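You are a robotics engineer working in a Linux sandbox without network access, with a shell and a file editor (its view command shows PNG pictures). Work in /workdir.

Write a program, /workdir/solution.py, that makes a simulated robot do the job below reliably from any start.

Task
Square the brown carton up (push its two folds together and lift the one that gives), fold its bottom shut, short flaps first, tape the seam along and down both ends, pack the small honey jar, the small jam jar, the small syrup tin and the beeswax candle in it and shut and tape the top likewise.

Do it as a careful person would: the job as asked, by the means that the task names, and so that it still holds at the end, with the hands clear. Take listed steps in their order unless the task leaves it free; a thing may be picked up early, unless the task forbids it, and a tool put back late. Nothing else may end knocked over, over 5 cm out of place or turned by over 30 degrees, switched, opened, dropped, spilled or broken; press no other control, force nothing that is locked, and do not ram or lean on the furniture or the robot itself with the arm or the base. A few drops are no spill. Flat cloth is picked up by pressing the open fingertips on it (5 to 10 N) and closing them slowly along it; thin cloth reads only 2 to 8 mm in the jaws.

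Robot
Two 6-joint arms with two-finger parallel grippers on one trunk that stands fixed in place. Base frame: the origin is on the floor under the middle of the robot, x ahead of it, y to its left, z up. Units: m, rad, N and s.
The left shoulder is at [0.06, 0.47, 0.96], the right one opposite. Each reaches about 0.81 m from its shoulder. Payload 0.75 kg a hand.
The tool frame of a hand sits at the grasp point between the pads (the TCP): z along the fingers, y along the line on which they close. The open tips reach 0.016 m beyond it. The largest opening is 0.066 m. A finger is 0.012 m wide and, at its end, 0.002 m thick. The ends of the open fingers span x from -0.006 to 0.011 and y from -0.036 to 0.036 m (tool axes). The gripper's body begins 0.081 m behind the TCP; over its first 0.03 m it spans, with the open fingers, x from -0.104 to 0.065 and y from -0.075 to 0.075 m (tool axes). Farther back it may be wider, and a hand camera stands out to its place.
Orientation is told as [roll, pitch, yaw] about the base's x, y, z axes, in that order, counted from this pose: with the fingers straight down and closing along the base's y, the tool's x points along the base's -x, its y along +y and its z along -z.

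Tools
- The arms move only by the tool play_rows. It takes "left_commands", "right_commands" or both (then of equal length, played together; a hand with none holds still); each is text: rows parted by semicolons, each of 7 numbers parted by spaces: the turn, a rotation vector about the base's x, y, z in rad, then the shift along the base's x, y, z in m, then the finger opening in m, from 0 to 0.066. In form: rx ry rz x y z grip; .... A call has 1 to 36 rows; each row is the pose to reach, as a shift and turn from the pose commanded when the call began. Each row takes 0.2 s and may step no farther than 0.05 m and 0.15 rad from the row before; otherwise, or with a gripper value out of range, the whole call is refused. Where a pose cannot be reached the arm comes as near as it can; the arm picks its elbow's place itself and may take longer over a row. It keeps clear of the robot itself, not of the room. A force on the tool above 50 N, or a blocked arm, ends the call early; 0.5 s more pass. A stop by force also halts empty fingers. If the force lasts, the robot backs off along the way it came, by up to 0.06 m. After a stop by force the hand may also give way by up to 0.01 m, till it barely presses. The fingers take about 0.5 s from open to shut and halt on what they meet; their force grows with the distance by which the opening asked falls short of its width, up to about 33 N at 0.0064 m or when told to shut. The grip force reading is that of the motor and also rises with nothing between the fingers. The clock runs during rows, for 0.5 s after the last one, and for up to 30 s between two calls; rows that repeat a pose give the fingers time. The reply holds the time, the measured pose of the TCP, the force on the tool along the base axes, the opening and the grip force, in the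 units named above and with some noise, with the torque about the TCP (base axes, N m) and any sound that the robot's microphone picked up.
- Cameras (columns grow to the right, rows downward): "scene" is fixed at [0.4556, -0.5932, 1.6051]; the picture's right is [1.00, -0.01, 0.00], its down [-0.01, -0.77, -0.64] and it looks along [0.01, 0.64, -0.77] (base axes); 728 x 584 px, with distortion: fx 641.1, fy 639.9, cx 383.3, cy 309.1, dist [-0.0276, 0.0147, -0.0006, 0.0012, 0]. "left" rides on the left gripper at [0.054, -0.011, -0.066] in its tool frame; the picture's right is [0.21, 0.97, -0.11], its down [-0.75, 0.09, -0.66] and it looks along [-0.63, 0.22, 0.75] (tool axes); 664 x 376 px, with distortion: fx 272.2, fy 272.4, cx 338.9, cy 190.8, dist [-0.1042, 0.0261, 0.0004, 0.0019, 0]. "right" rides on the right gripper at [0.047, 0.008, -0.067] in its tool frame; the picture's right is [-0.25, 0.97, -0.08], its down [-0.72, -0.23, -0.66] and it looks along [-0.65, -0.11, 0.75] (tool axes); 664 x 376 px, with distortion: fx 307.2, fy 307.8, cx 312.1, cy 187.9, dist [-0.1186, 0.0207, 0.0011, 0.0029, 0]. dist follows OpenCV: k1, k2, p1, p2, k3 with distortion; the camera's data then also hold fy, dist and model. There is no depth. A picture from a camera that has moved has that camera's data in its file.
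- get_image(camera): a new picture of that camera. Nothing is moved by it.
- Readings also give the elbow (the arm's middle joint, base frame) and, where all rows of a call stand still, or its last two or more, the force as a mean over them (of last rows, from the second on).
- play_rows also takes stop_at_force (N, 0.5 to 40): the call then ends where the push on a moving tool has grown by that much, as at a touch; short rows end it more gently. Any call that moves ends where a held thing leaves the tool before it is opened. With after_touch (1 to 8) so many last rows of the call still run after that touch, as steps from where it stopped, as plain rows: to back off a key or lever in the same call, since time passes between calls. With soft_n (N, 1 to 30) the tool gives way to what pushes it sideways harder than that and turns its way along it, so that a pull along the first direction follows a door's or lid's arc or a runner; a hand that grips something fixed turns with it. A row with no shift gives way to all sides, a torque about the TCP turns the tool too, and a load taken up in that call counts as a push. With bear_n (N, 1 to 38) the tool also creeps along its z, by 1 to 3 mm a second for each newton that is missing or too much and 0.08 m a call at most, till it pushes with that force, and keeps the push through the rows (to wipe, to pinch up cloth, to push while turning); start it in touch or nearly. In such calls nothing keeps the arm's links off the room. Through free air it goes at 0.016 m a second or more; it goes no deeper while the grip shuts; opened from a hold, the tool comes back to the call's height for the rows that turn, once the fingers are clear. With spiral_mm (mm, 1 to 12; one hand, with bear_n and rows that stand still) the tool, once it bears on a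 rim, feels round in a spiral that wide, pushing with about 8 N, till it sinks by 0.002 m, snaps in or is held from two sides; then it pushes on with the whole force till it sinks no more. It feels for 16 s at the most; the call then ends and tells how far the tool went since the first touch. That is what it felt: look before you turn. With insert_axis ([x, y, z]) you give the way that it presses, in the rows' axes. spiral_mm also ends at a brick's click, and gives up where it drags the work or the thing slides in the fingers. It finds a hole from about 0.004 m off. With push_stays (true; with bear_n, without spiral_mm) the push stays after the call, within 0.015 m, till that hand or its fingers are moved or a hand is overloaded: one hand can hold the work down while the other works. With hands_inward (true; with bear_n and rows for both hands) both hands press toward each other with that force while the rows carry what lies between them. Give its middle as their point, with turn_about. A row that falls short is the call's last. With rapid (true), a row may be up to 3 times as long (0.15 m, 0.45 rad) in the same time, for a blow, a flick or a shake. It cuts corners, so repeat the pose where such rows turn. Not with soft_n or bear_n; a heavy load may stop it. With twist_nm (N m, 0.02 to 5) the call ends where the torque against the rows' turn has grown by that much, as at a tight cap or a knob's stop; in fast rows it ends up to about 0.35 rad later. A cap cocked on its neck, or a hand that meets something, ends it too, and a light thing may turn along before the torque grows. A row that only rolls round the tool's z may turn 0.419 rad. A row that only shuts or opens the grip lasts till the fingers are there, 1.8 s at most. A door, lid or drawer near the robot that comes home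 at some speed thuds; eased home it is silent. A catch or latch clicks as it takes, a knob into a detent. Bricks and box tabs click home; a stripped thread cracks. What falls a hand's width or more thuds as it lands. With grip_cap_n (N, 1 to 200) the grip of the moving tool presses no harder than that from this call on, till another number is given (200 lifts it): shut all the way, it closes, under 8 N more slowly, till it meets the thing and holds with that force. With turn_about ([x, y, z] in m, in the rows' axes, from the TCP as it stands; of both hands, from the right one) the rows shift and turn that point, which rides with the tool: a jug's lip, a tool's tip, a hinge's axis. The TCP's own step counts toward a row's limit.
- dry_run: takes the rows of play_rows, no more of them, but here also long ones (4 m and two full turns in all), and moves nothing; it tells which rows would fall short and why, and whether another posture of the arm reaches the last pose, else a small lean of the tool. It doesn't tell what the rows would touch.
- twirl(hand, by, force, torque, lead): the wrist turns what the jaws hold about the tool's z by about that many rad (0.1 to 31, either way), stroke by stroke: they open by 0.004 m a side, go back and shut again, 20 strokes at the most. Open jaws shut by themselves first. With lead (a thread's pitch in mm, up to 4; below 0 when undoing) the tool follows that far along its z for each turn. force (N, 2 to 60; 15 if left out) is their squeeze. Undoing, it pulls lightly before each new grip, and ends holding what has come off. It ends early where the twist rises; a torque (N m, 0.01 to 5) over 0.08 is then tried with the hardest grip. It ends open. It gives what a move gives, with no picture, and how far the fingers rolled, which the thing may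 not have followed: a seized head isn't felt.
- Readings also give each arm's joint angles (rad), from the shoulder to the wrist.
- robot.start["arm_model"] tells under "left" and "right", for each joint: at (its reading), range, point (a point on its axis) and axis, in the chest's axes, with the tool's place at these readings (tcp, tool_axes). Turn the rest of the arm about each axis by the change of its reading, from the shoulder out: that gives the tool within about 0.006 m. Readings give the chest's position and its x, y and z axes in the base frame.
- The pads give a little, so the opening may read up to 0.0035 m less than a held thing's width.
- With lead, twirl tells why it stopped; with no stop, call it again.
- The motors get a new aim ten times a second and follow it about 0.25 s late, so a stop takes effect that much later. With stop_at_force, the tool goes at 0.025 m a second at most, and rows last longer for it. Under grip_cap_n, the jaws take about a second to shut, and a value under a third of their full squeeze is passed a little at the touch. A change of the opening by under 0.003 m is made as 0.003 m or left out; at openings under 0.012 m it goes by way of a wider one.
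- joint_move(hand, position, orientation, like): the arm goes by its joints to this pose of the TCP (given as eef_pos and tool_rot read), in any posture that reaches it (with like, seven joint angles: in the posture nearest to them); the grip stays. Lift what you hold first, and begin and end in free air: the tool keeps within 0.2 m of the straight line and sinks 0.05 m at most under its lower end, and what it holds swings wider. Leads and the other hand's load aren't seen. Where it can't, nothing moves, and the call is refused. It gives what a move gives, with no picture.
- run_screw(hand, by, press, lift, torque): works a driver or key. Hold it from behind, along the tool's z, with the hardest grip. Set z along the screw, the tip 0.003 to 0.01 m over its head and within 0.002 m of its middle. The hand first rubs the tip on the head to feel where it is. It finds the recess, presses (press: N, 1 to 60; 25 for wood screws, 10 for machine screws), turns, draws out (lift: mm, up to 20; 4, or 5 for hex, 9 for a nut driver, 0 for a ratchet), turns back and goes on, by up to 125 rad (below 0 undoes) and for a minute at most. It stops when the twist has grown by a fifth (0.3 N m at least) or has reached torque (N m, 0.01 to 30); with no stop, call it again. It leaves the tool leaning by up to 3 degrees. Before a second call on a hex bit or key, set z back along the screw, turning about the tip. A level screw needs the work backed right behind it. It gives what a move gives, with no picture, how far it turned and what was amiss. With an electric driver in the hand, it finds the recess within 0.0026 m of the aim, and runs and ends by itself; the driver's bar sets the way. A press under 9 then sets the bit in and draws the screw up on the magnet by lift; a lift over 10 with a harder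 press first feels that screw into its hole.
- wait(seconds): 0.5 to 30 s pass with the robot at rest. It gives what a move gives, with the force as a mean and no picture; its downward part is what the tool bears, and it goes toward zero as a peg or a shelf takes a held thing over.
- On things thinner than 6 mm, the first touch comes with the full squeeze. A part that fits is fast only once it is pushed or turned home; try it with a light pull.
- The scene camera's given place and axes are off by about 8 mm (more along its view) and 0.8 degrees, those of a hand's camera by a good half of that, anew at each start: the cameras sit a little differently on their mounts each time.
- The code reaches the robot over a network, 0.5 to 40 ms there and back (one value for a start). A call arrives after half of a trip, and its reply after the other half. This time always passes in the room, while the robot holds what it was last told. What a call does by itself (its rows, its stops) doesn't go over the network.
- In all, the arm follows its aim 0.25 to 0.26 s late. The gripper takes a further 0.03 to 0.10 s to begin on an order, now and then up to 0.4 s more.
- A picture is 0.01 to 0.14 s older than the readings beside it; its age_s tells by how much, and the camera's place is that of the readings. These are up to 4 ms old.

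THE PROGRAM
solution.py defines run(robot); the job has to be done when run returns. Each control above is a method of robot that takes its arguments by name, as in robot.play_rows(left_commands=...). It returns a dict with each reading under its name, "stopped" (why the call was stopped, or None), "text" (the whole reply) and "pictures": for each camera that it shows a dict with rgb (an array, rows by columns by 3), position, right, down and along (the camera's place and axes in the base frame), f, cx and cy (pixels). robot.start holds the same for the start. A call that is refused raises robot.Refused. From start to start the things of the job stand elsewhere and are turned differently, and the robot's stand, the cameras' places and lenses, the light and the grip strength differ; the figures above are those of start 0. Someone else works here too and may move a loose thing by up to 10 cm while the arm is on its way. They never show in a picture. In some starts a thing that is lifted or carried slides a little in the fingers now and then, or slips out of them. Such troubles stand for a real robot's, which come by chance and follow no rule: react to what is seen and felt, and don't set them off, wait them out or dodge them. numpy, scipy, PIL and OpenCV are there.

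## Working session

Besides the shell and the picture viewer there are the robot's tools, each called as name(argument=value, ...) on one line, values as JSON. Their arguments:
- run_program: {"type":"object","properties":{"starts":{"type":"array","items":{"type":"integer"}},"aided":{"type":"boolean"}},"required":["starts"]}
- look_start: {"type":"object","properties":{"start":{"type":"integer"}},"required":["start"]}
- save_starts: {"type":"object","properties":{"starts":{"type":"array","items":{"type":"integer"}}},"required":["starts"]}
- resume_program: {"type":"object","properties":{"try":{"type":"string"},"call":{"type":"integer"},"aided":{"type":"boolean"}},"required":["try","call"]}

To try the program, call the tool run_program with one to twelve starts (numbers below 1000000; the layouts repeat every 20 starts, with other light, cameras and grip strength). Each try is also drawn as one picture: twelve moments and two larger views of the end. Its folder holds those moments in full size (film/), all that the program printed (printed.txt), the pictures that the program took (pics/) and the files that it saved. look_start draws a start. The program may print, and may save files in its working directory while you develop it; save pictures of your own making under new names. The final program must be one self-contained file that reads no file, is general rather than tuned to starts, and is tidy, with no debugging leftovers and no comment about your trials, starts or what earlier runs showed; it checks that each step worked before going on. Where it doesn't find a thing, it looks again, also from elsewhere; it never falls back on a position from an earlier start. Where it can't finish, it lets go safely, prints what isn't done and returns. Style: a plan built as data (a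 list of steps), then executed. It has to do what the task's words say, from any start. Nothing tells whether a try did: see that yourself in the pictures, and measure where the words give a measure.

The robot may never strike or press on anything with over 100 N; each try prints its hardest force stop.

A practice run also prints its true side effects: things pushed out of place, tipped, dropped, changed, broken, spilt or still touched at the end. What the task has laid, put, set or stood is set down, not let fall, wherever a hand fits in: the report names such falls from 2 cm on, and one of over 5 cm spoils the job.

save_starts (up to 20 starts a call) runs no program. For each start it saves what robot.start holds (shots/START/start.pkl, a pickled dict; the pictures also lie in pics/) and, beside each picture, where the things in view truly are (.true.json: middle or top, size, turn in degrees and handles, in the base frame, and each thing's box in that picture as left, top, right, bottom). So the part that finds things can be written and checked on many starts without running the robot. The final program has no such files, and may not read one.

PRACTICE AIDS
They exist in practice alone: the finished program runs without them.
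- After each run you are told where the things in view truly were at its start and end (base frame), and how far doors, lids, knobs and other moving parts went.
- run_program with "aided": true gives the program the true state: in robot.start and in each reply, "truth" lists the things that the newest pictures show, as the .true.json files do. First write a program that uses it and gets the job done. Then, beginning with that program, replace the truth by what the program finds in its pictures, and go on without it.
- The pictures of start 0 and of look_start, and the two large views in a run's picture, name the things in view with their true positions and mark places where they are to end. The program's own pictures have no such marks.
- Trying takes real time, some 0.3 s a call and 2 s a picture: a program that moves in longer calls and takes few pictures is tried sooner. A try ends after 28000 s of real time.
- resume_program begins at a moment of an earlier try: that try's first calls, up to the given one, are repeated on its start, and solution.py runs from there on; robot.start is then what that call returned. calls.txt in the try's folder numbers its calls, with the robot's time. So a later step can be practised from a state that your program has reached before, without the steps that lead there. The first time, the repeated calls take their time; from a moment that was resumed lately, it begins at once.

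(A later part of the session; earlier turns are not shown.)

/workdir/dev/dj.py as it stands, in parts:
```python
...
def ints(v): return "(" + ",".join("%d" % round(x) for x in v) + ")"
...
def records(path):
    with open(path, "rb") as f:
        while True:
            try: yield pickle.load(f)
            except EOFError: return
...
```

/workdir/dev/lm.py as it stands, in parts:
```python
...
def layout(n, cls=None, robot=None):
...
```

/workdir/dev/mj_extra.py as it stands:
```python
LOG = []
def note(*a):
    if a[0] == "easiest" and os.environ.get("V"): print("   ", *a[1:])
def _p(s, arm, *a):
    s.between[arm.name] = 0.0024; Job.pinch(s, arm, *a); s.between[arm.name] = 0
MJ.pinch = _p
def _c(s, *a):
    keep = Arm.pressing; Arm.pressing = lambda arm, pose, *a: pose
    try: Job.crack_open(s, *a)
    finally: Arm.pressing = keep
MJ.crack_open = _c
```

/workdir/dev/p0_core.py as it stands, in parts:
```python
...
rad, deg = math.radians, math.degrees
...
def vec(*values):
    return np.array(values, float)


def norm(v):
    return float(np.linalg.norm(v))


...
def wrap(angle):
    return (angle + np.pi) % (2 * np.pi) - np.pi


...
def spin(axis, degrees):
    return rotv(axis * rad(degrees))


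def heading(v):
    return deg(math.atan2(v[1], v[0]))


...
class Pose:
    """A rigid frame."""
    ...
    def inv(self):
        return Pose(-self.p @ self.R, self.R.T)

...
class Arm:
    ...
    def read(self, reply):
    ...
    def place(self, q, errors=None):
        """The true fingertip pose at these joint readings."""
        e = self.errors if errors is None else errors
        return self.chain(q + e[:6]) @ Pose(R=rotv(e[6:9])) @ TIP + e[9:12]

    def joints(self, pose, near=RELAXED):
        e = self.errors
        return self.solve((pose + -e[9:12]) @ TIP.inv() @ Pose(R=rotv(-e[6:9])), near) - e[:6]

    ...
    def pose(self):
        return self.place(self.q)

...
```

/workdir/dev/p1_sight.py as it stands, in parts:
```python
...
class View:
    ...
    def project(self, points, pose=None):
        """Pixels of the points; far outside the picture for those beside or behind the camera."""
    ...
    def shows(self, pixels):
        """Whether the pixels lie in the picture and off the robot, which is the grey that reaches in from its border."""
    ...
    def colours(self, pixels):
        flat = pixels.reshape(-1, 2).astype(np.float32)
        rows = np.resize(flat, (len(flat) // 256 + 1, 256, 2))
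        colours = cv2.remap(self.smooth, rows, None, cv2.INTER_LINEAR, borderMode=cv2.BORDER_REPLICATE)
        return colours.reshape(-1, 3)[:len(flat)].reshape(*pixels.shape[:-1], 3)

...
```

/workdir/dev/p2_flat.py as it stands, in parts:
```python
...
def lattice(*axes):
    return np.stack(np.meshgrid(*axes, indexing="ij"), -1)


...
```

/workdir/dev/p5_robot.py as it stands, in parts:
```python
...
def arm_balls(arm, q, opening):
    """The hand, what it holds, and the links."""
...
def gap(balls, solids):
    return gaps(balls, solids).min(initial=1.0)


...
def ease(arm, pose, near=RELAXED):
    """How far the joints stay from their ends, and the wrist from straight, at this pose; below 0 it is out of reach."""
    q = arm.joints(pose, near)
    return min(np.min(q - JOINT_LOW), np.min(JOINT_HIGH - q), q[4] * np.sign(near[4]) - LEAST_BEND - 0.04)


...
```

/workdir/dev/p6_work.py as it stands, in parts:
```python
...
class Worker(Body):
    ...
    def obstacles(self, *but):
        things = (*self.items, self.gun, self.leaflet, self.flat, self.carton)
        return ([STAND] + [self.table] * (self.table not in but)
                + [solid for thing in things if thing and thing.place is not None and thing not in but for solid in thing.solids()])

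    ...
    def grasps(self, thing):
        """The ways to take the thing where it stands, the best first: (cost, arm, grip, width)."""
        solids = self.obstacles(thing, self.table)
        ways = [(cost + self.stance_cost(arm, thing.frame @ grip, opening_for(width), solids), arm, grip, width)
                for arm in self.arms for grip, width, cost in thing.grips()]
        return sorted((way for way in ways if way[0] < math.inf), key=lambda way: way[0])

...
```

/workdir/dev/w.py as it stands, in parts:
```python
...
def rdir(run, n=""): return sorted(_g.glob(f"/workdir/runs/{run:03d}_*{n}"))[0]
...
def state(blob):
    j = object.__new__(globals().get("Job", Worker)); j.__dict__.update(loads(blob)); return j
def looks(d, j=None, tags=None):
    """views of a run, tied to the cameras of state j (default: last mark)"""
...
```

```bash
cd /workdir/dev; cat nt; for s in 120 138 125; do echo == $s; grep -n "MARK" ../runs/084_start$s/notes.txt | head -8 | tr '\n' ';'; echo; sed -n '/MARK stand_up/,/MARK fold_first/p' ../runs/084_start$s/notes.txt | cut -c1-200; done
```

```text
#!/bin/bash
# nt RUN FROM [starts]: notes after the mark FROM
r=$(printf %03d $1); f=$2; shift; shift
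for d in $(if [ $# -gt 0 ]; then for s in "$@"; do ls -d /workdir/runs/${r}_*t$s; done; else ls -d /workdir/runs/${r}_*; fi); do echo "== $(basename $d)"; if [ "$f" = "-" ]; then cut -c1-170 $d/notes.txt; else sed -n "/MARK $f/,\$p" $d/notes.txt | cut -c1-170; fi; done | grep -v easiest | sed -e ":a;N;\$!ba;s/\n    (/ | (/g"
== 120
2:MARK survey call 58 t=65.1;17:MARK parked call 107 t=140.0;30:MARK square_up call 120 t=168.8;38:MARK stand_up call 128 t=189.2;53:MARK fold_first call 138 t=205.3;64:MARK across call 153 t=228.8;
MARK stand_up call 128 t=189.2
easiest look 0 0
guess (4,14,0) yaw0 sh-24/-16 fl(0,0,0,0)/(0,0,1,0) dz1
square L(21,125,103) e(1,0,-2) F(-10,9,-2) R(86,-39,109) e(0,-1,0) F(-13,-9,-4) lb=2 lw=90
    (1,0,0) yaw-0 sh0/-1
first L(26,101,96) e(9,8,0) F(-11,18,1) R(93,-44,108) e(8,-11,-2) F(-13,-15,-5) lb=14 lw=101
    (-8,21,0) yaw0 sh0/10
first L(16,83,41) e(6,2,3) F(-11,13,4) R(96,-52,108) e(10,-14,-2) F(-1,-9,2) lw=122
    (-23,58,0) yaw0 sh0/30
first L(8,107,6) e(0,0,-2) F(-13,14,-2) R(95,-52,108) e(5,-7,0) F(-1,-5,5) lw=115
    (-17,49,0) yaw0 sh0/24
first L(9,116,-3) e(-1,1,-5) F(3,-4,3) R(94,-52,108) e(5,-7,0) F(-2,-6,7) lw=115
    (-17,49,0) yaw0 sh0/24
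off L(14,87,86) e(1,2,-8) F(-2,2,-6) R(93,-41,109) e(6,-3,0) F(12,5,11) kb=2 lw=128
    (-22,53,0) yaw-0 sh0/36
MARK fold_first call 138 t=205.3
== 138
2:MARK survey call 58 t=66.1;13:MARK parked call 93 t=123.2;26:MARK square_up call 106 t=153.3;34:MARK stand_up call 114 t=172.9;49:MARK fold_first call 124 t=188.6;60:MARK across call 139 t=209.8;
MARK stand_up call 114 t=172.9
easiest look 0 0
guess (2,9,0) yaw0 sh-23/-16 fl(0,0,0,0)/(1,0,0,0) dz-1
square L(21,127,106) e(1,2,1) F(-9,7,0) R(86,-40,110) e(1,0,1) F(-14,-11,-4) lw=89
    (0,-1,0) yaw-1 sh0/-1
first L(24,102,97) e(6,9,0) F(-11,15,1) R(90,-43,110) e(7,-8,-1) F(-2,-9,2) lb=14 lw=103
    (-5,22,0) yaw-0 sh0/12
first L(11,82,43) e(1,1,3) F(-10,10,4) R(94,-46,109) e(8,-7,0) F(9,3,10) kt=2 lw=126
    (-25,55,0) yaw1 sh0/35
first L(6,109,10) e(0,2,1) F(-10,10,0) R(90,-48,109) e(1,-2,2) F(-6,-5,1) lw=109
    (-10,34,0) yaw0 sh0/18
first L(6,118,2) e(-1,4,-1) F(1,-1,2) R(90,-48,109) e(1,-2,2) F(-7,-5,3) lw=99
    (-6,20,0) yaw1 sh0/9
off L(12,86,91) e(-1,1,-3) F(-2,1,-6) R(89,-42,110) e(4,-2,1) F(3,-1,6) lw=127
    (-22,52,0) yaw0 sh0/36
MARK fold_first call 124 t=188.6
== 125
2:MARK survey call 58 t=65.1;9:MARK parked call 76 t=103.1;22:MARK square_up call 89 t=132.0;30:MARK stand_up call 97 t=151.5;45:MARK fold_first call 107 t=166.6;49:MARK across call 113 t=174.3;80:MARK fold_long call 132 t=231.2;91:MARK aslant call 146 t=254.3;
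MARK stand_up call 97 t=151.5
easiest look 0 0
guess (5,8,0) yaw0 sh-24/-17 fl(0,0,0,0)/(1,0,0,0) dz1
square L(22,126,104) e(2,1,0) F(-8,7,-1) R(88,-39,112) e(0,1,3) F(-13,-9,-2) lw=89
    (0,-1,0) yaw-0 sh0/-1
first L(24,98,99) e(7,5,2) F(-9,13,2) R(91,-40,112) e(5,-4,2) F(1,-3,4) lb=22 lw=97
    (-4,13,0) yaw-1 sh0/7
first L(23,81,74) e(12,0,34) F(-9,14,18) R(95,-44,112) e(7,-4,3) F(12,4,11) kb=-4 lb=49 lw=96
    (-4,16,0) yaw-1 sh0/5
first L(1,93,22) e(-6,-15,13) F(-7,-1,5) R(89,-42,112) e(-3,5,4) F(-6,0,5) lb=138 lw=87
    (-4,-2,0) yaw0 sh0/-3
first L(-1,98,14) e(-9,-16,11) F(2,-12,9) R(87,-40,112) e(-5,7,4) F(-7,1,3) lb=144 lw=86
    (-3,-10,0) yaw3 sh0/-4
off L(15,85,91) e(2,0,-3) F(0,-2,-5) R(89,-38,112) e(0,3,3) F(-13,-9,-2) lb=77 lw=88
    (-3,-6,0) yaw1 sh0/-2
MARK fold_first call 107 t=166.6
```

```bash
cd /workdir/dev; cat w.py lm.py mj.py m2 m3 ed.py mkx mont.py; ls ../runs | tail -50 | tr '\n' ' '; df -h /workdir | tail -1
```

```text
"""offline: loads all parts + harness; looks(run_dir) rebuilds the views"""
import glob as _g, os as _o, sys
for _f in sorted(_g.glob("/workdir/dev/p[0-9]_*.py")) + ["/workdir/dev/dj.py"]: exec(compile(open(_f).read(), _f, "exec"))
sys.path.insert(0, "/workdir/dev"); from plot import grid
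def rdir(run, n=""): return sorted(_g.glob(f"/workdir/runs/{run:03d}_*{n}"))[0]
class State: pass
def state(blob):
    j = object.__new__(globals().get("Job", Worker)); j.__dict__.update(loads(blob)); return j
def looks(d, j=None, tags=None):
    """views of a run, tied to the cameras of state j (default: last mark)"""
    j = j or state(list(records(d + "/marks.pkl"))[-1]["state"]); cams = {c.name: c for c in j.cameras.values()}; out = []
    files = [f for f in sorted(_g.glob(d + "/pics/*.png"), key=lambda f: int(_o.path.basename(f).split("_")[0]))]; R = list(records(d + "/looks.pkl")); files = files[-len(R):]
    for r, f in zip(R, files):
        if r["cam"] not in cams or (tags and r["tag"] not in tags): continue
        assert r["cam"] in f
        then = state(r["state"]); c = cams[r["cam"]]
        if c.arm: a = getattr(then, c.name); keep = c.arm.reading, c.arm.q; c.arm.reading, c.arm.q = a.reading, a.q
        v = View(c, dict(r["pic"], rgb=cv2.imread(f)[..., ::-1].copy())); v.then, v.T, v.tag, v.n, v.fresh = then, r["T"], r["tag"], r["n"], r["fresh"]; out.append(v)
        if c.arm: c.arm.reading, c.arm.q = keep
    return j, out
def draw(v, P=(), col=(0, 255, 0), im=None, s=1, px=False):
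    if im is None: im = cv2.resize(v.rgb[..., ::-1], None, fx=s, fy=s, interpolation=cv2.INTER_CUBIC if s > 1 else cv2.INTER_AREA)
    if len(P):
        for u in (P if px else v.project(np.reshape(P, (-1, 3)))):
            if v.holds(u): cv2.circle(im, tuple((((u + .5) * s - .5) * 16).astype(int)), 16, col, -1, cv2.LINE_AA, 4)
    return im
def patch(v, im, c, r=0.05, size=100):
    k = r * v.focus[0] / (v.pose.inv() @ c)[2]; u = v.project(c); h = size / 2
    return cv2.warpAffine(im, np.array([[k / h, 0, u[0] - k], [0, k / h, u[1] - k]]), (size, size), flags=cv2.WARP_INVERSE_MAP | cv2.INTER_LINEAR)
"""offline job on a true layout"""
exec(open("/workdir/dev/w.py").read())
LAY = pickle.load(open("/workdir/dev/lay.pkl", "rb"))
EDGE = {0: (334, -30, 9), 1: (245, -51, -2), 2: (212, -60, -6), 3: (281, 7, 13), 4: (236, -8, 8), 5: (243, -116, -9), 6: (280, 11, 10), 7: (222, -71, -1), 8: (286, -35, -4), 9: (238, -55, -7), 14: (250, -50, 0), 16: (250, -50, 0)}
def layout(n, cls=None, robot=None):
    r = robot or State(); r.start = pickle.load(open(f"/workdir/shots/{n}/start.pkl", "rb")); j = (cls or Job)(r); T = LAY[n]; F = flat_frame(T); j.level = z = F.p[2]
    j.flat.place = np.r_[F.p, rad(heading(F.R[:, 0]))]
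    for th in (*j.items, j.gun):
        t = [t for k, t in T.items() if th.name in k][0]; th.place = np.r_[t["centre"][:2], z, rad(t["yaw"])]
    t = T.get("carton leaflet", dict(centre=[0.84, 0, 0], yaw=-69) if n == 0 else dict(centre=[0.8, 0, 0], yaw=-90)); j.leaflet.place = np.r_[(np.array(t["centre"]) - spin(Z, t["yaw"] + 90) @ X * 0.103)[:2], z, rad(t["yaw"] + 90)]
    if n in EDGE: x, y, a = EDGE[n]; j.table = Solid(Pose((x / 1e3, y / 1e3, z - 0.4), spin(Z, a)) @ Pose(X * 0.35), (0.35, 0.6, 0.4))
    else: j.table = state(list(records(rdir(53, 100 + n) + "/marks.pkl"))[-1]["state"]).table; j.table.pose.p[2] = z - 0.4
    g = lattice(np.arange(0.14, 0.92, 0.015), np.arange(-0.78, 0.78, 0.015), [z]).reshape(-1, 3); j.spots = g[(j.table.distance(g - Z * 0.1) < -0.055)]
    return j
"""ideal mock of the job on true layouts: mj.py 'step step' layouts"""
import warnings; warnings.simplefilter("ignore")
exec(open("/workdir/dev/lm.py").read())
class Mock:
    class Refused(Exception): pass
    def boot(s): s.now = dict(s.start); s.arms = {h: Arm(h, s.start) for h in HANDS}; s.t = 0
    def play_rows(s, **k):
        for h, a in s.arms.items():
            if h + "_commands" in k:
                rows = k[h + "_commands"].split(";"); real = getattr(s.j, h); q = real.q_sent.copy(); P = real.chain(q); q[[0, 3, 5]] *= -a.side; w = float(rows[-1].split()[6])
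                s.now.update({h + "_eef_pos": list(P.p), h + "_tool_rot": list(Rotation.from_matrix(P.R @ DOWN.T).as_euler("xyz")), h + "_joint angles": list(np.insert(q, 2, 0)), h + "_grip_width": max(w, s.j.between.get(h, 0))})
        s.t += 0.5 + 0.2 * len(rows); s.now["clock"] = s.t; s.now["text"] = "heard: rip snap"
        return dict(s.now)
    def joint_move(s, hand, **k): return s.play_rows(**{hand + "_commands": "0 0 0 0 0 0 %f" % s.now[hand + "_grip_width"]})
    def wait(s, seconds): return dict(s.now)
class MJ(Job):
    def look(s, *e): return []
    def find_again(s, *a): return True
    def track(s, *a, **k): return True
    def say(s, *a, **k): pass
    peek = gunsay = gauge = say
    def feel(s, arm, way, most): s.move({arm: [arm.goal + way * 0.018]}); return True
    def mark(s, *a): pass
    def pick(s, th, choose):
        def c():
            r = choose(); s.between[r[0].name] = r[2]; return r
        p = th.place.copy(); r = super().pick(th, c); s.log.append(th.name[:3] + ints(p[:2] * 100)); return r
    def put(s, arm, frame, *a, **k):
        super().put(arm, frame, *a, **k); s.between[arm.name] = 0; s.log[-1] += ints(frame.p[:2] * 100)
if os.path.exists("/workdir/dev/mj_extra.py"): exec(open("/workdir/dev/mj_extra.py").read())
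def mock(n, steps):
    r = Mock(); j = layout(n, MJ, r); r.boot(); r.j = j; j.between = {}; j.log = []; t = time.time()
    try:
        for a in j.arms: j.swing(a, mirrored(a, *REST))
        for name in steps: getattr(j, name.split(":")[0])(*name.split(":")[2:])
        print(n, "ok %.0fs/%.0fs" % (r.t, time.time() - t), *j.log, flush=True)
    except Trouble as e: print(n, name, e, ["%s:%d" % (f.name, f.lineno) for f in traceback.extract_tb(e.__traceback__) if "p7" in f.filename or "p6" in f.filename or "p8" in f.filename], *j.log, flush=True)
    return j
if __name__ == "__main__" and len(sys.argv) > 1 and sys.argv[0].endswith("mj.py"):
    for n in map(int, sys.argv[2:] or range(20)): mock(n, sys.argv[1].split())
#!/bin/bash
# m2 "steps": mock on all layouts with two processes
cd /workdir/dev; python3 mj.py "$1" $(seq 0 9) > /tmp/a.txt 2>&1 & python3 mj.py "$1" $(seq 10 19) > /tmp/b.txt 2>&1; wait; cat /tmp/a.txt /tmp/b.txt | awk '/ ok /{ok=ok" "$1":"$3; next}{print substr($0,1,230)}END{print "ok:",ok}'
#!/bin/bash
cd /workdir/dev; . ./all.sh; (V=1 python3 mj.py "$ALL" $(seq 0 9) > /tmp/a.txt 2>&1 & V=1 python3 mj.py "$ALL" $(seq 10 19) > /tmp/b.txt 2>&1; wait); cat /tmp/a.txt /tmp/b.txt | awk '/^    packing/{p=p" "$3*1000 substr($4,1,1)} /^[0-9A-Z]/{if($2=="ok")printf "%s:%s; ",$1,p; else print "\n"substr($0,1,170),p; p=""}'
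def sub(f, a, b):
    s = open("/workdir/dev/" + f).read(); assert s.count(a) == 1, (f, a[:60], s.count(a)); open("/workdir/dev/" + f, "w").write(s.replace(a, b))
def span(f, a, b, new):
    s = open("/workdir/dev/" + f).read(); i = s.index(a); j = s.index(b, i) if b else len(s); open("/workdir/dev/" + f, "w").write(s[:i] + new + s[j:])
#!/bin/bash
# mkx file.py : dev solution = parts + harness + experiment file
cd /workdir/dev; cat p[0-9]_*.py dj.py "$@" > ../solution.py; python3 -m py_compile ../solution.py; date
import sys, cv2, numpy as np
out, cols, w = sys.argv[1], int(sys.argv[2]), int(sys.argv[3])
ims = []
for f in sys.argv[4:]:
    f, _, crop = f.partition(":")
    im = cv2.imread(f)
    if crop:
        a, b, c, d = map(int, crop.split(",")); im = im[b:d, a:c]
    im = cv2.resize(im, (w, int(im.shape[0] * w / im.shape[1])), interpolation=cv2.INTER_AREA if w < im.shape[1] else cv2.INTER_CUBIC)
    cv2.putText(im, f.split("/")[-1][:-4], (4, 14), 0, 0.5, (0, 255, 255), 1)
    ims.append(im)
rows = []
for i in range(0, len(ims), cols):
    r = ims[i:i + cols]; h = max(x.shape[0] for x in r)
    r = [np.pad(x, ((0, h - x.shape[0]), (0, 0), (0, 0))) for x in r] + [np.zeros((h, w, 3), np.uint8)] * (cols - len(r))
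    rows.append(np.hstack(r))
cv2.imwrite("/workdir/my/" + out + ".png", np.vstack(rows))
053_start113 053_start115 053_start117 053_start118 053_start119 054_start1 054_start2 054_start7 055_start1 055_start2 056_start1 057_start7 058_start1 059_start1 059_start2 059_start4 060_start4 060_start5 060_start8 061_start4 061_start8 062_start8 063_start8 064_start8 065_start8 066_start8 067_start8 068_start24 068_start28 068_start31 069_start24 069_start27 069_start28 070_start27 071_start27 072_start27 073_start27 074_start27 075_start27 076_start27 077_start27 078_start27 079_start27 080_start27 081_start27 082_start27 083_start27 084_start120 084_start125 084_start138 /dev/vda        252G  3.4G   78G   5% /
```

```bash
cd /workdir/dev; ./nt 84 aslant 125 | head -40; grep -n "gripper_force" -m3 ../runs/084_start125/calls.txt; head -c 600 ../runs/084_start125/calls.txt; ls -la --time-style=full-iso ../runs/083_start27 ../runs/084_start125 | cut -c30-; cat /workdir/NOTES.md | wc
```

```text
== 084_start125
MARK aslant call 146 t=254.3
again 2 True ta0.95/225(1,2,1)
picked tape gun right w0.022 score 0.95
MARK gun call 155 t=275.3
guess (0,0,0) yaw0 sh-2/-2 fl(53,89,46,89)/(53,89,46,89) dz-1
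gauge (-2,3,-69) (-2,3,-69)
held L(3,22,54) e(-3,-21,55) F(-3,-14,28) R(20,-83,340) e(2,1,2) F(4,-3,-9) kb=90 fb=90 lb=90 lw=88 rb=90 | (-1,-2,0) yaw0 sh-2/-2
MARK start call 165 t=291.8
roll -3 (2,-133,-38) F(11,-11,-7) true(3,-136,-38) slip(-1,0,-1)(1,0) carton(2,3,0)
roll -13 (1,-123,-39) F(9,-12,-7) true(0,-137,-50) slip(-1,4,0)(0,5) carton(2,3,0)
roll -22 (2,-114,-39) F(9,-13,-6) true(1,-136,-58) slip(-2,7,0)(0,8) carton(1,3,0)
roll -25 (1,-106,-25) F(7,-8,-9) true(-1,-137,-51) slip(-3,11,0)(0,11) carton(1,3,0)
roll -25 (4,-103,-8) F(1,-5,-11) true(-1,-137,-35) slip(-4,12,1)(-1,12) carton(2,3,0)
swoop (3,-110,29) F(11,-4,-2) true(4,-87,24) slip(5,-1,0)(1,0) carton(2,-22,0)
TEXT 172 heard: rip
roll 1 (-3,-113,14) F(4,-3,8) true(-2,-87,11) slip(4,-2,0)(1,-1) carton(2,-22,0)
roll 1 (2,-115,13) F(7,-4,14) true(-2,-89,10) slip(4,-2,2)(0,-1) carton(2,-22,0)
roll 0 (1,-114,13) F(5,-4,12) true(-2,-86,11) slip(4,-3,2)(0,-2) carton(2,-22,0)
TEXT 175 heard: rip
roll 0 (-3,-80,13) F(9,-4,7) true(-6,-50,11) slip(4,-2,2)(0,-2) carton(2,-22,0)
TROUBLE the right arm does not reach [ 0.453 -0.097  1.113] (joints [ 0.74 -0.02  1.81 -3.06 -0.21  3.01])
1 1.8 s joint_move
2 3.1 s joint_move
3 4.0 s play_rows
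4 4.0 s get_image
5 4.0 s get_image
6 4.0 s get_image
7 5.6 s play_rows
8 5.6 s get_image
9 5.6 s get_image
10 7.1 s play_rows
11 7.1 s get_image
12 7.1 s get_image
13 9.0 s play_rows
14 9.0 s get_image
15 9.0 s get_image
16 9.0 s get_image
17 10.3 s play_rows
18 10.3 s get_image
19 10.3 s get_image
20 12.1 s play_rows
21 12.1 s get_image
22 12.1 s get_image
23 13.9 s play_rows
24 13.9 s get_image
25 13.9 s get_image
26 13.9 s get_image
27 20.2 s play_rows
28 20.2 s get_image
29 22.8 s play_rows
30 22.8 s get_image
31 24.7 s play_rows
32 

 4096 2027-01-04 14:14:49.682852717 +0000 .
 4096 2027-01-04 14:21:36.958869895 +0000 ..
10527 1970-01-01 00:00:00.000000000 +0000 calls.txt
 4096 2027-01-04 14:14:49.642852715 +0000 film
10359 1970-01-01 00:00:00.000000000 +0000 film.png
16664 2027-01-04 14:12:29.630846810 +0000 looks.pkl
93933 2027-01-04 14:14:32.142851977 +0000 marks.pkl
 9181 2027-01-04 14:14:32.142667955 +0000 notes.txt
 4096 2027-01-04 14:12:29.612491154 +0000 pics
   32 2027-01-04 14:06:21.210831270 +0000 printed.txt
96505 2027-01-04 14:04:28.244852984 +0000 solution.py



 4096 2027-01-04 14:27:54.230885808 +0000 .
 4096 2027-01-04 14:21:36.958869895 +0000 ..
 3656 1970-01-01 00:00:00.000000000 +0000 calls.txt
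 4096 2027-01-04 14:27:54.210885807 +0000 film
65844 1970-01-01 00:00:00.000000000 +0000 film.png
00111 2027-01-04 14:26:56.394883368 +0000 looks.pkl
15630 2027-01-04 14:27:06.805592051 +0000 marks.pkl
 6192 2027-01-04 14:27:27.598150873 +0000 notes.txt
 4096 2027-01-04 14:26:56.382235156 +0000 pics
  147 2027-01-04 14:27:27.595750082 +0000 printed.txt
97836 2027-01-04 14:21:36.213118373 +0000 solution.py
 3689 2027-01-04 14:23:01.763923554 +0000 truth.pkl
     48    1760   10056
```

```bash
cd /workdir/dev; cat > /tmp/t.py <<'E'
exec(open("/workdir/dev/w.py").read())
for d in sorted(_g.glob("/workdir/runs/0[5-8]*/marks.pkl")):
    for r in records(d):
        if r["tag"] in ("gun","start"):
            j = state(r["state"]); R = j.right
            if R not in j.held: continue
            G = R.pose @ j.held[R][1]; g = r["T"].get("red tape gun")
            if not g or "handles" not in g: continue
            dc = G.inv() @ (j.M @ np.array(g["centre"])) - Z * 0.029; dh = G.inv() @ (j.M @ np.array(g["handles"][0])) - vec(-.094, -.0168, 0.029); w = np.cross(X, dc - dh) / 0.094
            print(d.split("/")[-2], r["tag"], r["reply"]["right_gripper_force"], r["reply"]["right_grip_width"], ints(dc*1000), ints(np.degrees(w)), ints(j.held[R][1].inv().p*1000))
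E
python3 /tmp/t.py 2>&1 | tail -32; ls ../runs/084_start125/pics | sort -n | tail -8
```

```text
082_start27 gun 33.3 0.0218 (1,1,0) (0,2,1) (-47,-17,11)
082_start27 start 32.6 0.0218 (1,0,-3) (0,2,1) (-47,-17,11)
083_start27 gun 32.9 0.0218 (1,1,-4) (0,6,1) (-48,-17,10)
083_start27 start 32.8 0.0218 (1,1,-7) (0,7,1) (-48,-17,10)
084_start125 gun 23.4 0.0221 (6,1,-22) (0,20,1) (-49,-17,11)
084_start125 start 23.2 0.0218 (0,0,0) (0,0,0) (-52,-18,13)
181_left.json
181_left.png
182_scene.json
182_scene.png
185_left.json
185_left.png
186_scene.json
186_scene.png
```

```bash
cd /workdir/dev; cat > /tmp/t.py <<'E'
exec(open("/workdir/dev/lm.py").read())
for n in range(20):
    j = layout(n); R = j.right; g = j.gun
    way = [w for w in j.grasps(g) if w[1] is R][0]; P = g.frame @ way[2]; d = P.p - R.shoulder
    rim = np.vstack([p.corners + Z * p.low for p in g.parts]); s = ""
    for phi in range(-120, 121, 30):
        best = 0
        for t in range(5, 71, 5):
            T = spin(spin(Z, phi) @ Y, t); c = vec(0.03, 0, 0.03); Q = Pose(c, T) @ Pose(-c); Q += Z * -(Q @ rim)[:, 2].min()
            H = g.frame @ Q @ way[2]
            if ease(R, H) < 0.03 or gap(arm_balls(R, R.joints(H), 0.022)[8:], j.obstacles(g, j.flat)) < 0.005: break
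            best = t
        s += " %2d" % best
    print(n, ints(P.p[:2] * 100), "r%.2f" % norm(d[:2]), "rel yaw %4d" % deg(wrap(g.place[3] - rad(heading(d)))), R.joints(P).round(1), s)
F = {}
for d in sorted(_g.glob("/workdir/runs/0[5-8]*/marks.pkl")):
    for r in records(d):
        if r["tag"] == "stand_up": F[d.split("/")[-2].split("start")[1]] = r["reply"]["right_gripper_force"]
print(F)
E
python3 /tmp/t.py 2>&1 | tail -32
```

```text
0 (61,-39) r0.55 rel yaw   19 [0.1 0.9 1.  0.  1.2 2.8]  70 30 15 10 10 15 15 10 10
1 (46,-48) r0.40 rel yaw  -25 [-0.   0.5  1.9  0.   0.7 -2.7]  10 10 10 25 45 45 55 70 70
2 (33,-49) r0.27 rel yaw  -50 [-0.1  0.3  2.4  0.   0.4 -2.2]   5 10 15 35 70 65 70 60 55
3 (54,-35) r0.50 rel yaw    7 [0.3 0.8 1.4 0.  1.  2.9]  70 70 45 30 25 10  5  0  5
4 (44,-44) r0.38 rel yaw   10 [0.1 0.5 2.  0.  0.7 3. ]  70 70 70 45  5  0  0  0  0
5 (35,-53) r0.29 rel yaw  -25 [-0.2  0.3  2.3  0.   0.5 -2.7]   5  5  5 10 60 60 70 70 55
6 (54,-34) r0.49 rel yaw  -38 [ 0.3  0.7  1.4  0.   1.  -2.5]  25 20 30 60 35 25 30 40 45
7 (49,-44) r0.43 rel yaw  -66 [ 0.1  0.6  1.8  0.   0.8 -2. ]  20 25 35 70 65 45 45 50 70
8 (42,-49) r0.36 rel yaw   34 [-0.1  0.4  2.1  0.   0.6  2.5]  70 70 60 50 55 30 10 10 10
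9 (44,-50) r0.38 rel yaw  -50 [-0.1  0.5  2.   0.   0.7 -2.3]  15 20 25 70 60 45 50 65 65
10 (36,-48) r0.30 rel yaw  -13 [-0.   0.3  2.3  0.   0.5 -2.9]   0  0  0  0 20 60 70 70 70
11 (34,-54) r0.29 rel yaw    3 [-0.2  0.3  2.4  0.   0.5  3. ]  70 70 70 60 15  0  0  0  0
12 (59,-57) r0.54 rel yaw   64 [-0.2  0.9  1.2  0.   1.1  2. ]  25 15 15 20 30 70 45 35 30
13 (45,-49) r0.39 rel yaw  -38 [-0.   0.5  1.9  0.   0.7 -2.5]  15 15 20 70 50 45 55 70 45
14 (38,-44) r0.32 rel yaw   -8 [ 0.1  0.4  2.2  0.   0.5 -2.9]   0  0  0  0 55 55 70 70 70
15 (55,-51) r0.49 rel yaw  -35 [-0.1  0.7  1.5  0.   0.9 -2.5]  20 20 25 55 35 30 30 45 70
16 (51,-42) r0.45 rel yaw   -7 [ 0.1  0.6  1.7  0.   0.8 -2.9]   0  0  0  5 35 40 55 70 70
17 (49,-54) r0.43 rel yaw  -15 [-0.1  0.6  1.8  0.   0.8 -2.9]   5  0  5  5 40 40 55 70 70
18 (56,-53) r0.50 rel yaw   53 [-0.1  0.8  1.4  0.   1.   2.2]  60 35 25 30 40 70 35 30 25
19 (42,-56) r0.38 rel yaw   55 [-0.3  0.5  2.   0.   0.7  2.2]  70 70 55 50 60 70 25 20 15
{'8': 32.2, '28': 0.1, '24': 0.2, '27': 32.8, '120': 33.1, '125': 22.7, '138': 29.3}
```

```bash
cd /workdir/dev; ls ../runs/084_start125/pics | sort -n | grep png | tail -14 | tr '\n' ' '; ls ../runs/083_start27/film | tr '\n' ' '; python3 mont.py a 2 660 ../runs/084_start125/pics/185_left.png ../runs/084_start125/pics/186_scene.png:150,60,620,420
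```

```text
129_right.png 130_scene.png 155_left.png 158_right.png 159_scene.png 166_left.png 168_right.png 169_scene.png 172_right.png 173_scene.png 181_left.png 182_scene.png 185_left.png 186_scene.png 00_267s.png 01_316s.png 02_384s.png 03_422s.png 04_474s.png 05_511s.png 06_569s.png 07_604s.png 08_646s.png 09_710s.png 10_770s.png 11_858s.png 
```

View /workdir/my/a.png

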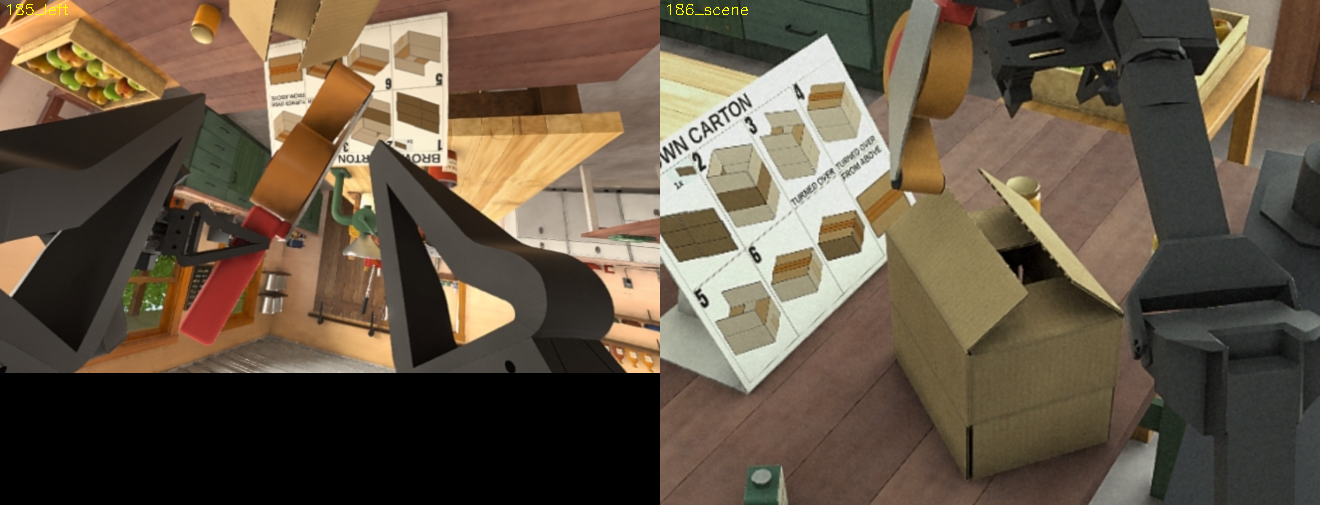

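```bash
cd /workdir/dev; cat > /tmp/t.py <<'E'
exec(open("/workdir/dev/w.py").read())
j, V = looks(rdir(84, 125)); ims = []
for v in V:
    g = v.then.gun
    if v.tag == "aslant" and g.place is not None:
        F = v.then.gun.frame
        for z in (0.003,):
            G = lattice(np.arange(-0.06, 0.19, 0.0005), np.arange(0.08, -0.1, -0.0005), [z])[:, :, 0]
            im = v.colours(v.project(F @ G)).transpose(1, 0, 2)[..., ::-1].astype(np.uint8).copy()
            for x in np.arange(-0.05, 0.19, 0.05):
                for y in np.arange(-0.1, 0.08, 0.05): cv2.circle(im, (int((x + 0.06) * 2000), int((0.08 - y) * 2000)), 2, (0, 255, 0), -1)
            ims.append(im)
cv2.imwrite("/workdir/my/b.png", np.hstack(ims)); print(len(ims))
E
python3 /tmp/t.py
```

```text
2
```

View /workdir/my/b.png

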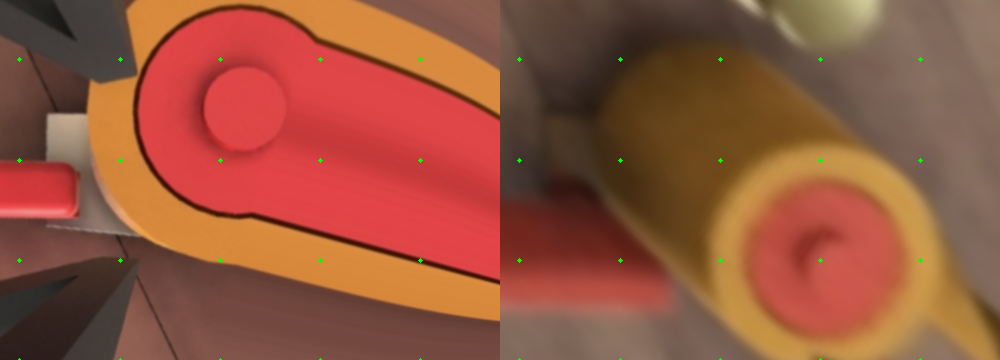

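```bash
cd /workdir/dev; cat > /tmp/t.py <<'E'
exec(open("/workdir/dev/w.py").read())
j, V = looks(rdir(84, 125)); ims = []
F = [v for v in V if v.tag == "aslant"][0].then.gun.frame
C = sorted([v for v in V if v.tag == "start" and v.camera.name == "right" and v.shows(v.project(F @ vec(0.11, -0.03, 0)))], key=lambda v: (F.inv() @ v.pose.p)[1])
for v in (C[0], C[-1]):
    print(F.inv() @ v.pose.p)
    G = lattice(np.arange(-0.06, 0.19, 0.0007), np.arange(0.08, -0.1, -0.0007), [0.003])[:, :, 0]
    im = v.colours(v.project(F @ G)).transpose(1, 0, 2)[..., ::-1].astype(np.uint8).copy()
    for x in np.arange(-0.05, 0.19, 0.05):
        for y in np.arange(-0.1, 0.08, 0.05): cv2.circle(im, (int((x + 0.06) / .0007), int((0.08 - y) / .0007)), 2, (0, 255, 0), -1)
    ims.append(im)
cv2.imwrite("/workdir/my/b.png", np.hstack(ims)); print(len(ims))
E
python3 /tmp/t.py
```

```text
[-0.137 -0.102  0.392]
[-0.356  0.462  0.28 ]
2
```

View /workdir/my/b.png

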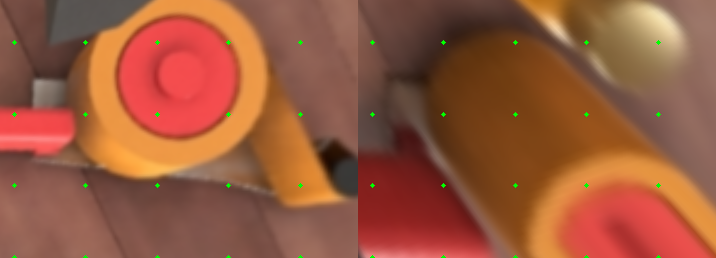

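```bash
cd /workdir/dev; ./nt 82 gun 27 | head -42 | cut -c1-110
```

```text
== 082_start27
MARK gun call 14 t=288.1
guess (0,0,0) yaw0 sh-2/-2 fl(53,89,46,89)/(53,89,46,89) dz-2
held L(-1,20,57) e(-7,-22,58) F(-4,-24,28) R(-123,-442,315) e(-1,-3,0) F(7,-7,-4) kb=90 fb=90 lb=90 lw=88 rb=9
MARK start call 20 t=300.3
roll -1 (1,-134,-40) F(10,-8,-9) true(4,-137,-44) slip(2,1,-2)(1,1) carton(2,2,0)
TEXT 22 heard: rip
roll -3 (1,-132,-40) F(8,-12,-9) true(5,-137,-44) slip(1,1,-2)(2,2) carton(2,2,0)
roll -4 (1,-131,-41) F(9,-13,-9) true(3,-136,-45) slip(1,1,-1)(1,2) carton(2,2,0)
TEXT 24 heard: rip
roll -4 (2,-131,-29) F(0,-4,-12) true(5,-137,-33) slip(1,1,-2)(2,2) carton(2,2,0)
TEXT 25 heard: rip
roll -4 (2,-131,-12) F(0,-6,-12) true(7,-138,-19) slip(1,2,-2)(2,2) carton(2,2,0)
swoop (2,-108,29) F(11,-4,-5) true(7,-108,26) slip(2,0,-2)(2,1) carton(2,-3,0)
TEXT 27 heard: rip
roll 1 (-4,-111,13) F(3,0,8) true(0,-112,10) slip(2,0,-2)(2,1) carton(2,-3,0)
roll 0 (-2,-112,13) F(3,-1,12) true(-2,-112,10) slip(2,0,-1)(1,1) carton(2,-3,0)
roll 0 (-2,-112,13) F(4,-2,12) true(-2,-112,10) slip(2,0,-1)(0,1) carton(2,-3,0)
TEXT 30 heard: rip
roll 0 (-3,-80,13) F(7,-3,5) true(-2,-80,10) slip(2,0,-1)(1,1) carton(2,-3,0)
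TEXT 31 heard: rip
roll 1 (-3,-45,13) F(8,-2,6) true(-2,-45,10) slip(2,0,-1)(1,1) carton(2,-3,0)
roll 1 (-5,-42,13) F(-2,0,-7) true(-3,-43,10) slip(2,1,-2)(1,1) carton(2,-3,0)
roll 0 (-1,-41,13) F(1,0,10) true(-2,-40,10) slip(2,0,0)(0,1) carton(2,-3,0)
roll 0 (-1,-41,13) F(0,0,10) true(-2,-40,10) slip(2,0,-1)(0,1) carton(2,-3,0)
TEXT 36 heard: rip, rip
roll 0 (0,-16,13) F(-7,-1,5) true(0,-15,10) slip(2,0,-1)(0,1) carton(2,-3,0)
TEXT 37 heard: rip
roll 1 (0,11,13) F(-8,-4,4) true(0,11,11) slip(2,-1,-1)(0,1) carton(2,-3,0)
TEXT 38 heard: rip
roll 0 (0,38,13) F(-6,-4,4) true(-1,38,11) slip(2,-1,-1)(0,1) carton(2,-3,0)
TEXT 39 heard: rip, rip
roll 0 (0,65,12) F(-6,-6,4) true(1,65,10) slip(2,-1,-2)(0,1) carton(2,-3,0)
TEXT 40 heard: rip
roll -1 (-2,93,10) F(-7,-7,4) true(-3,91,11) slip(1,-1,-2)(0,2) carton(2,-3,0)
TEXT 41 heard: rip
roll -5 (-3,120,7) F(-7,-8,4) true(0,114,11) slip(1,0,-3)(1,4) carton(2,-3,0)
swoop (1,157,-9) F(1,1,0) true(4,158,-11) slip(2,-2,-3)(1,1) carton(2,-3,0)
again L(23,8,57) e(-4,-16,58) F(1,-13,32) R(17,319,153) e(-1,2,3) F(2,1,-1) kb=90 fb=90 lb=90 lw=88 rb=90 | (-
roll -1 (1,135,-10) F(10,12,-8) true(4,136,-13) slip(2,-3,-3)(0,0) carton(2,-3,0)
TEXT 45 heard: rip
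roll -2 (1,133,-12) F(8,14,-7) true(2,136,-15) slip(2,-3,-2)(0,0) carton(2,-3,0)
```

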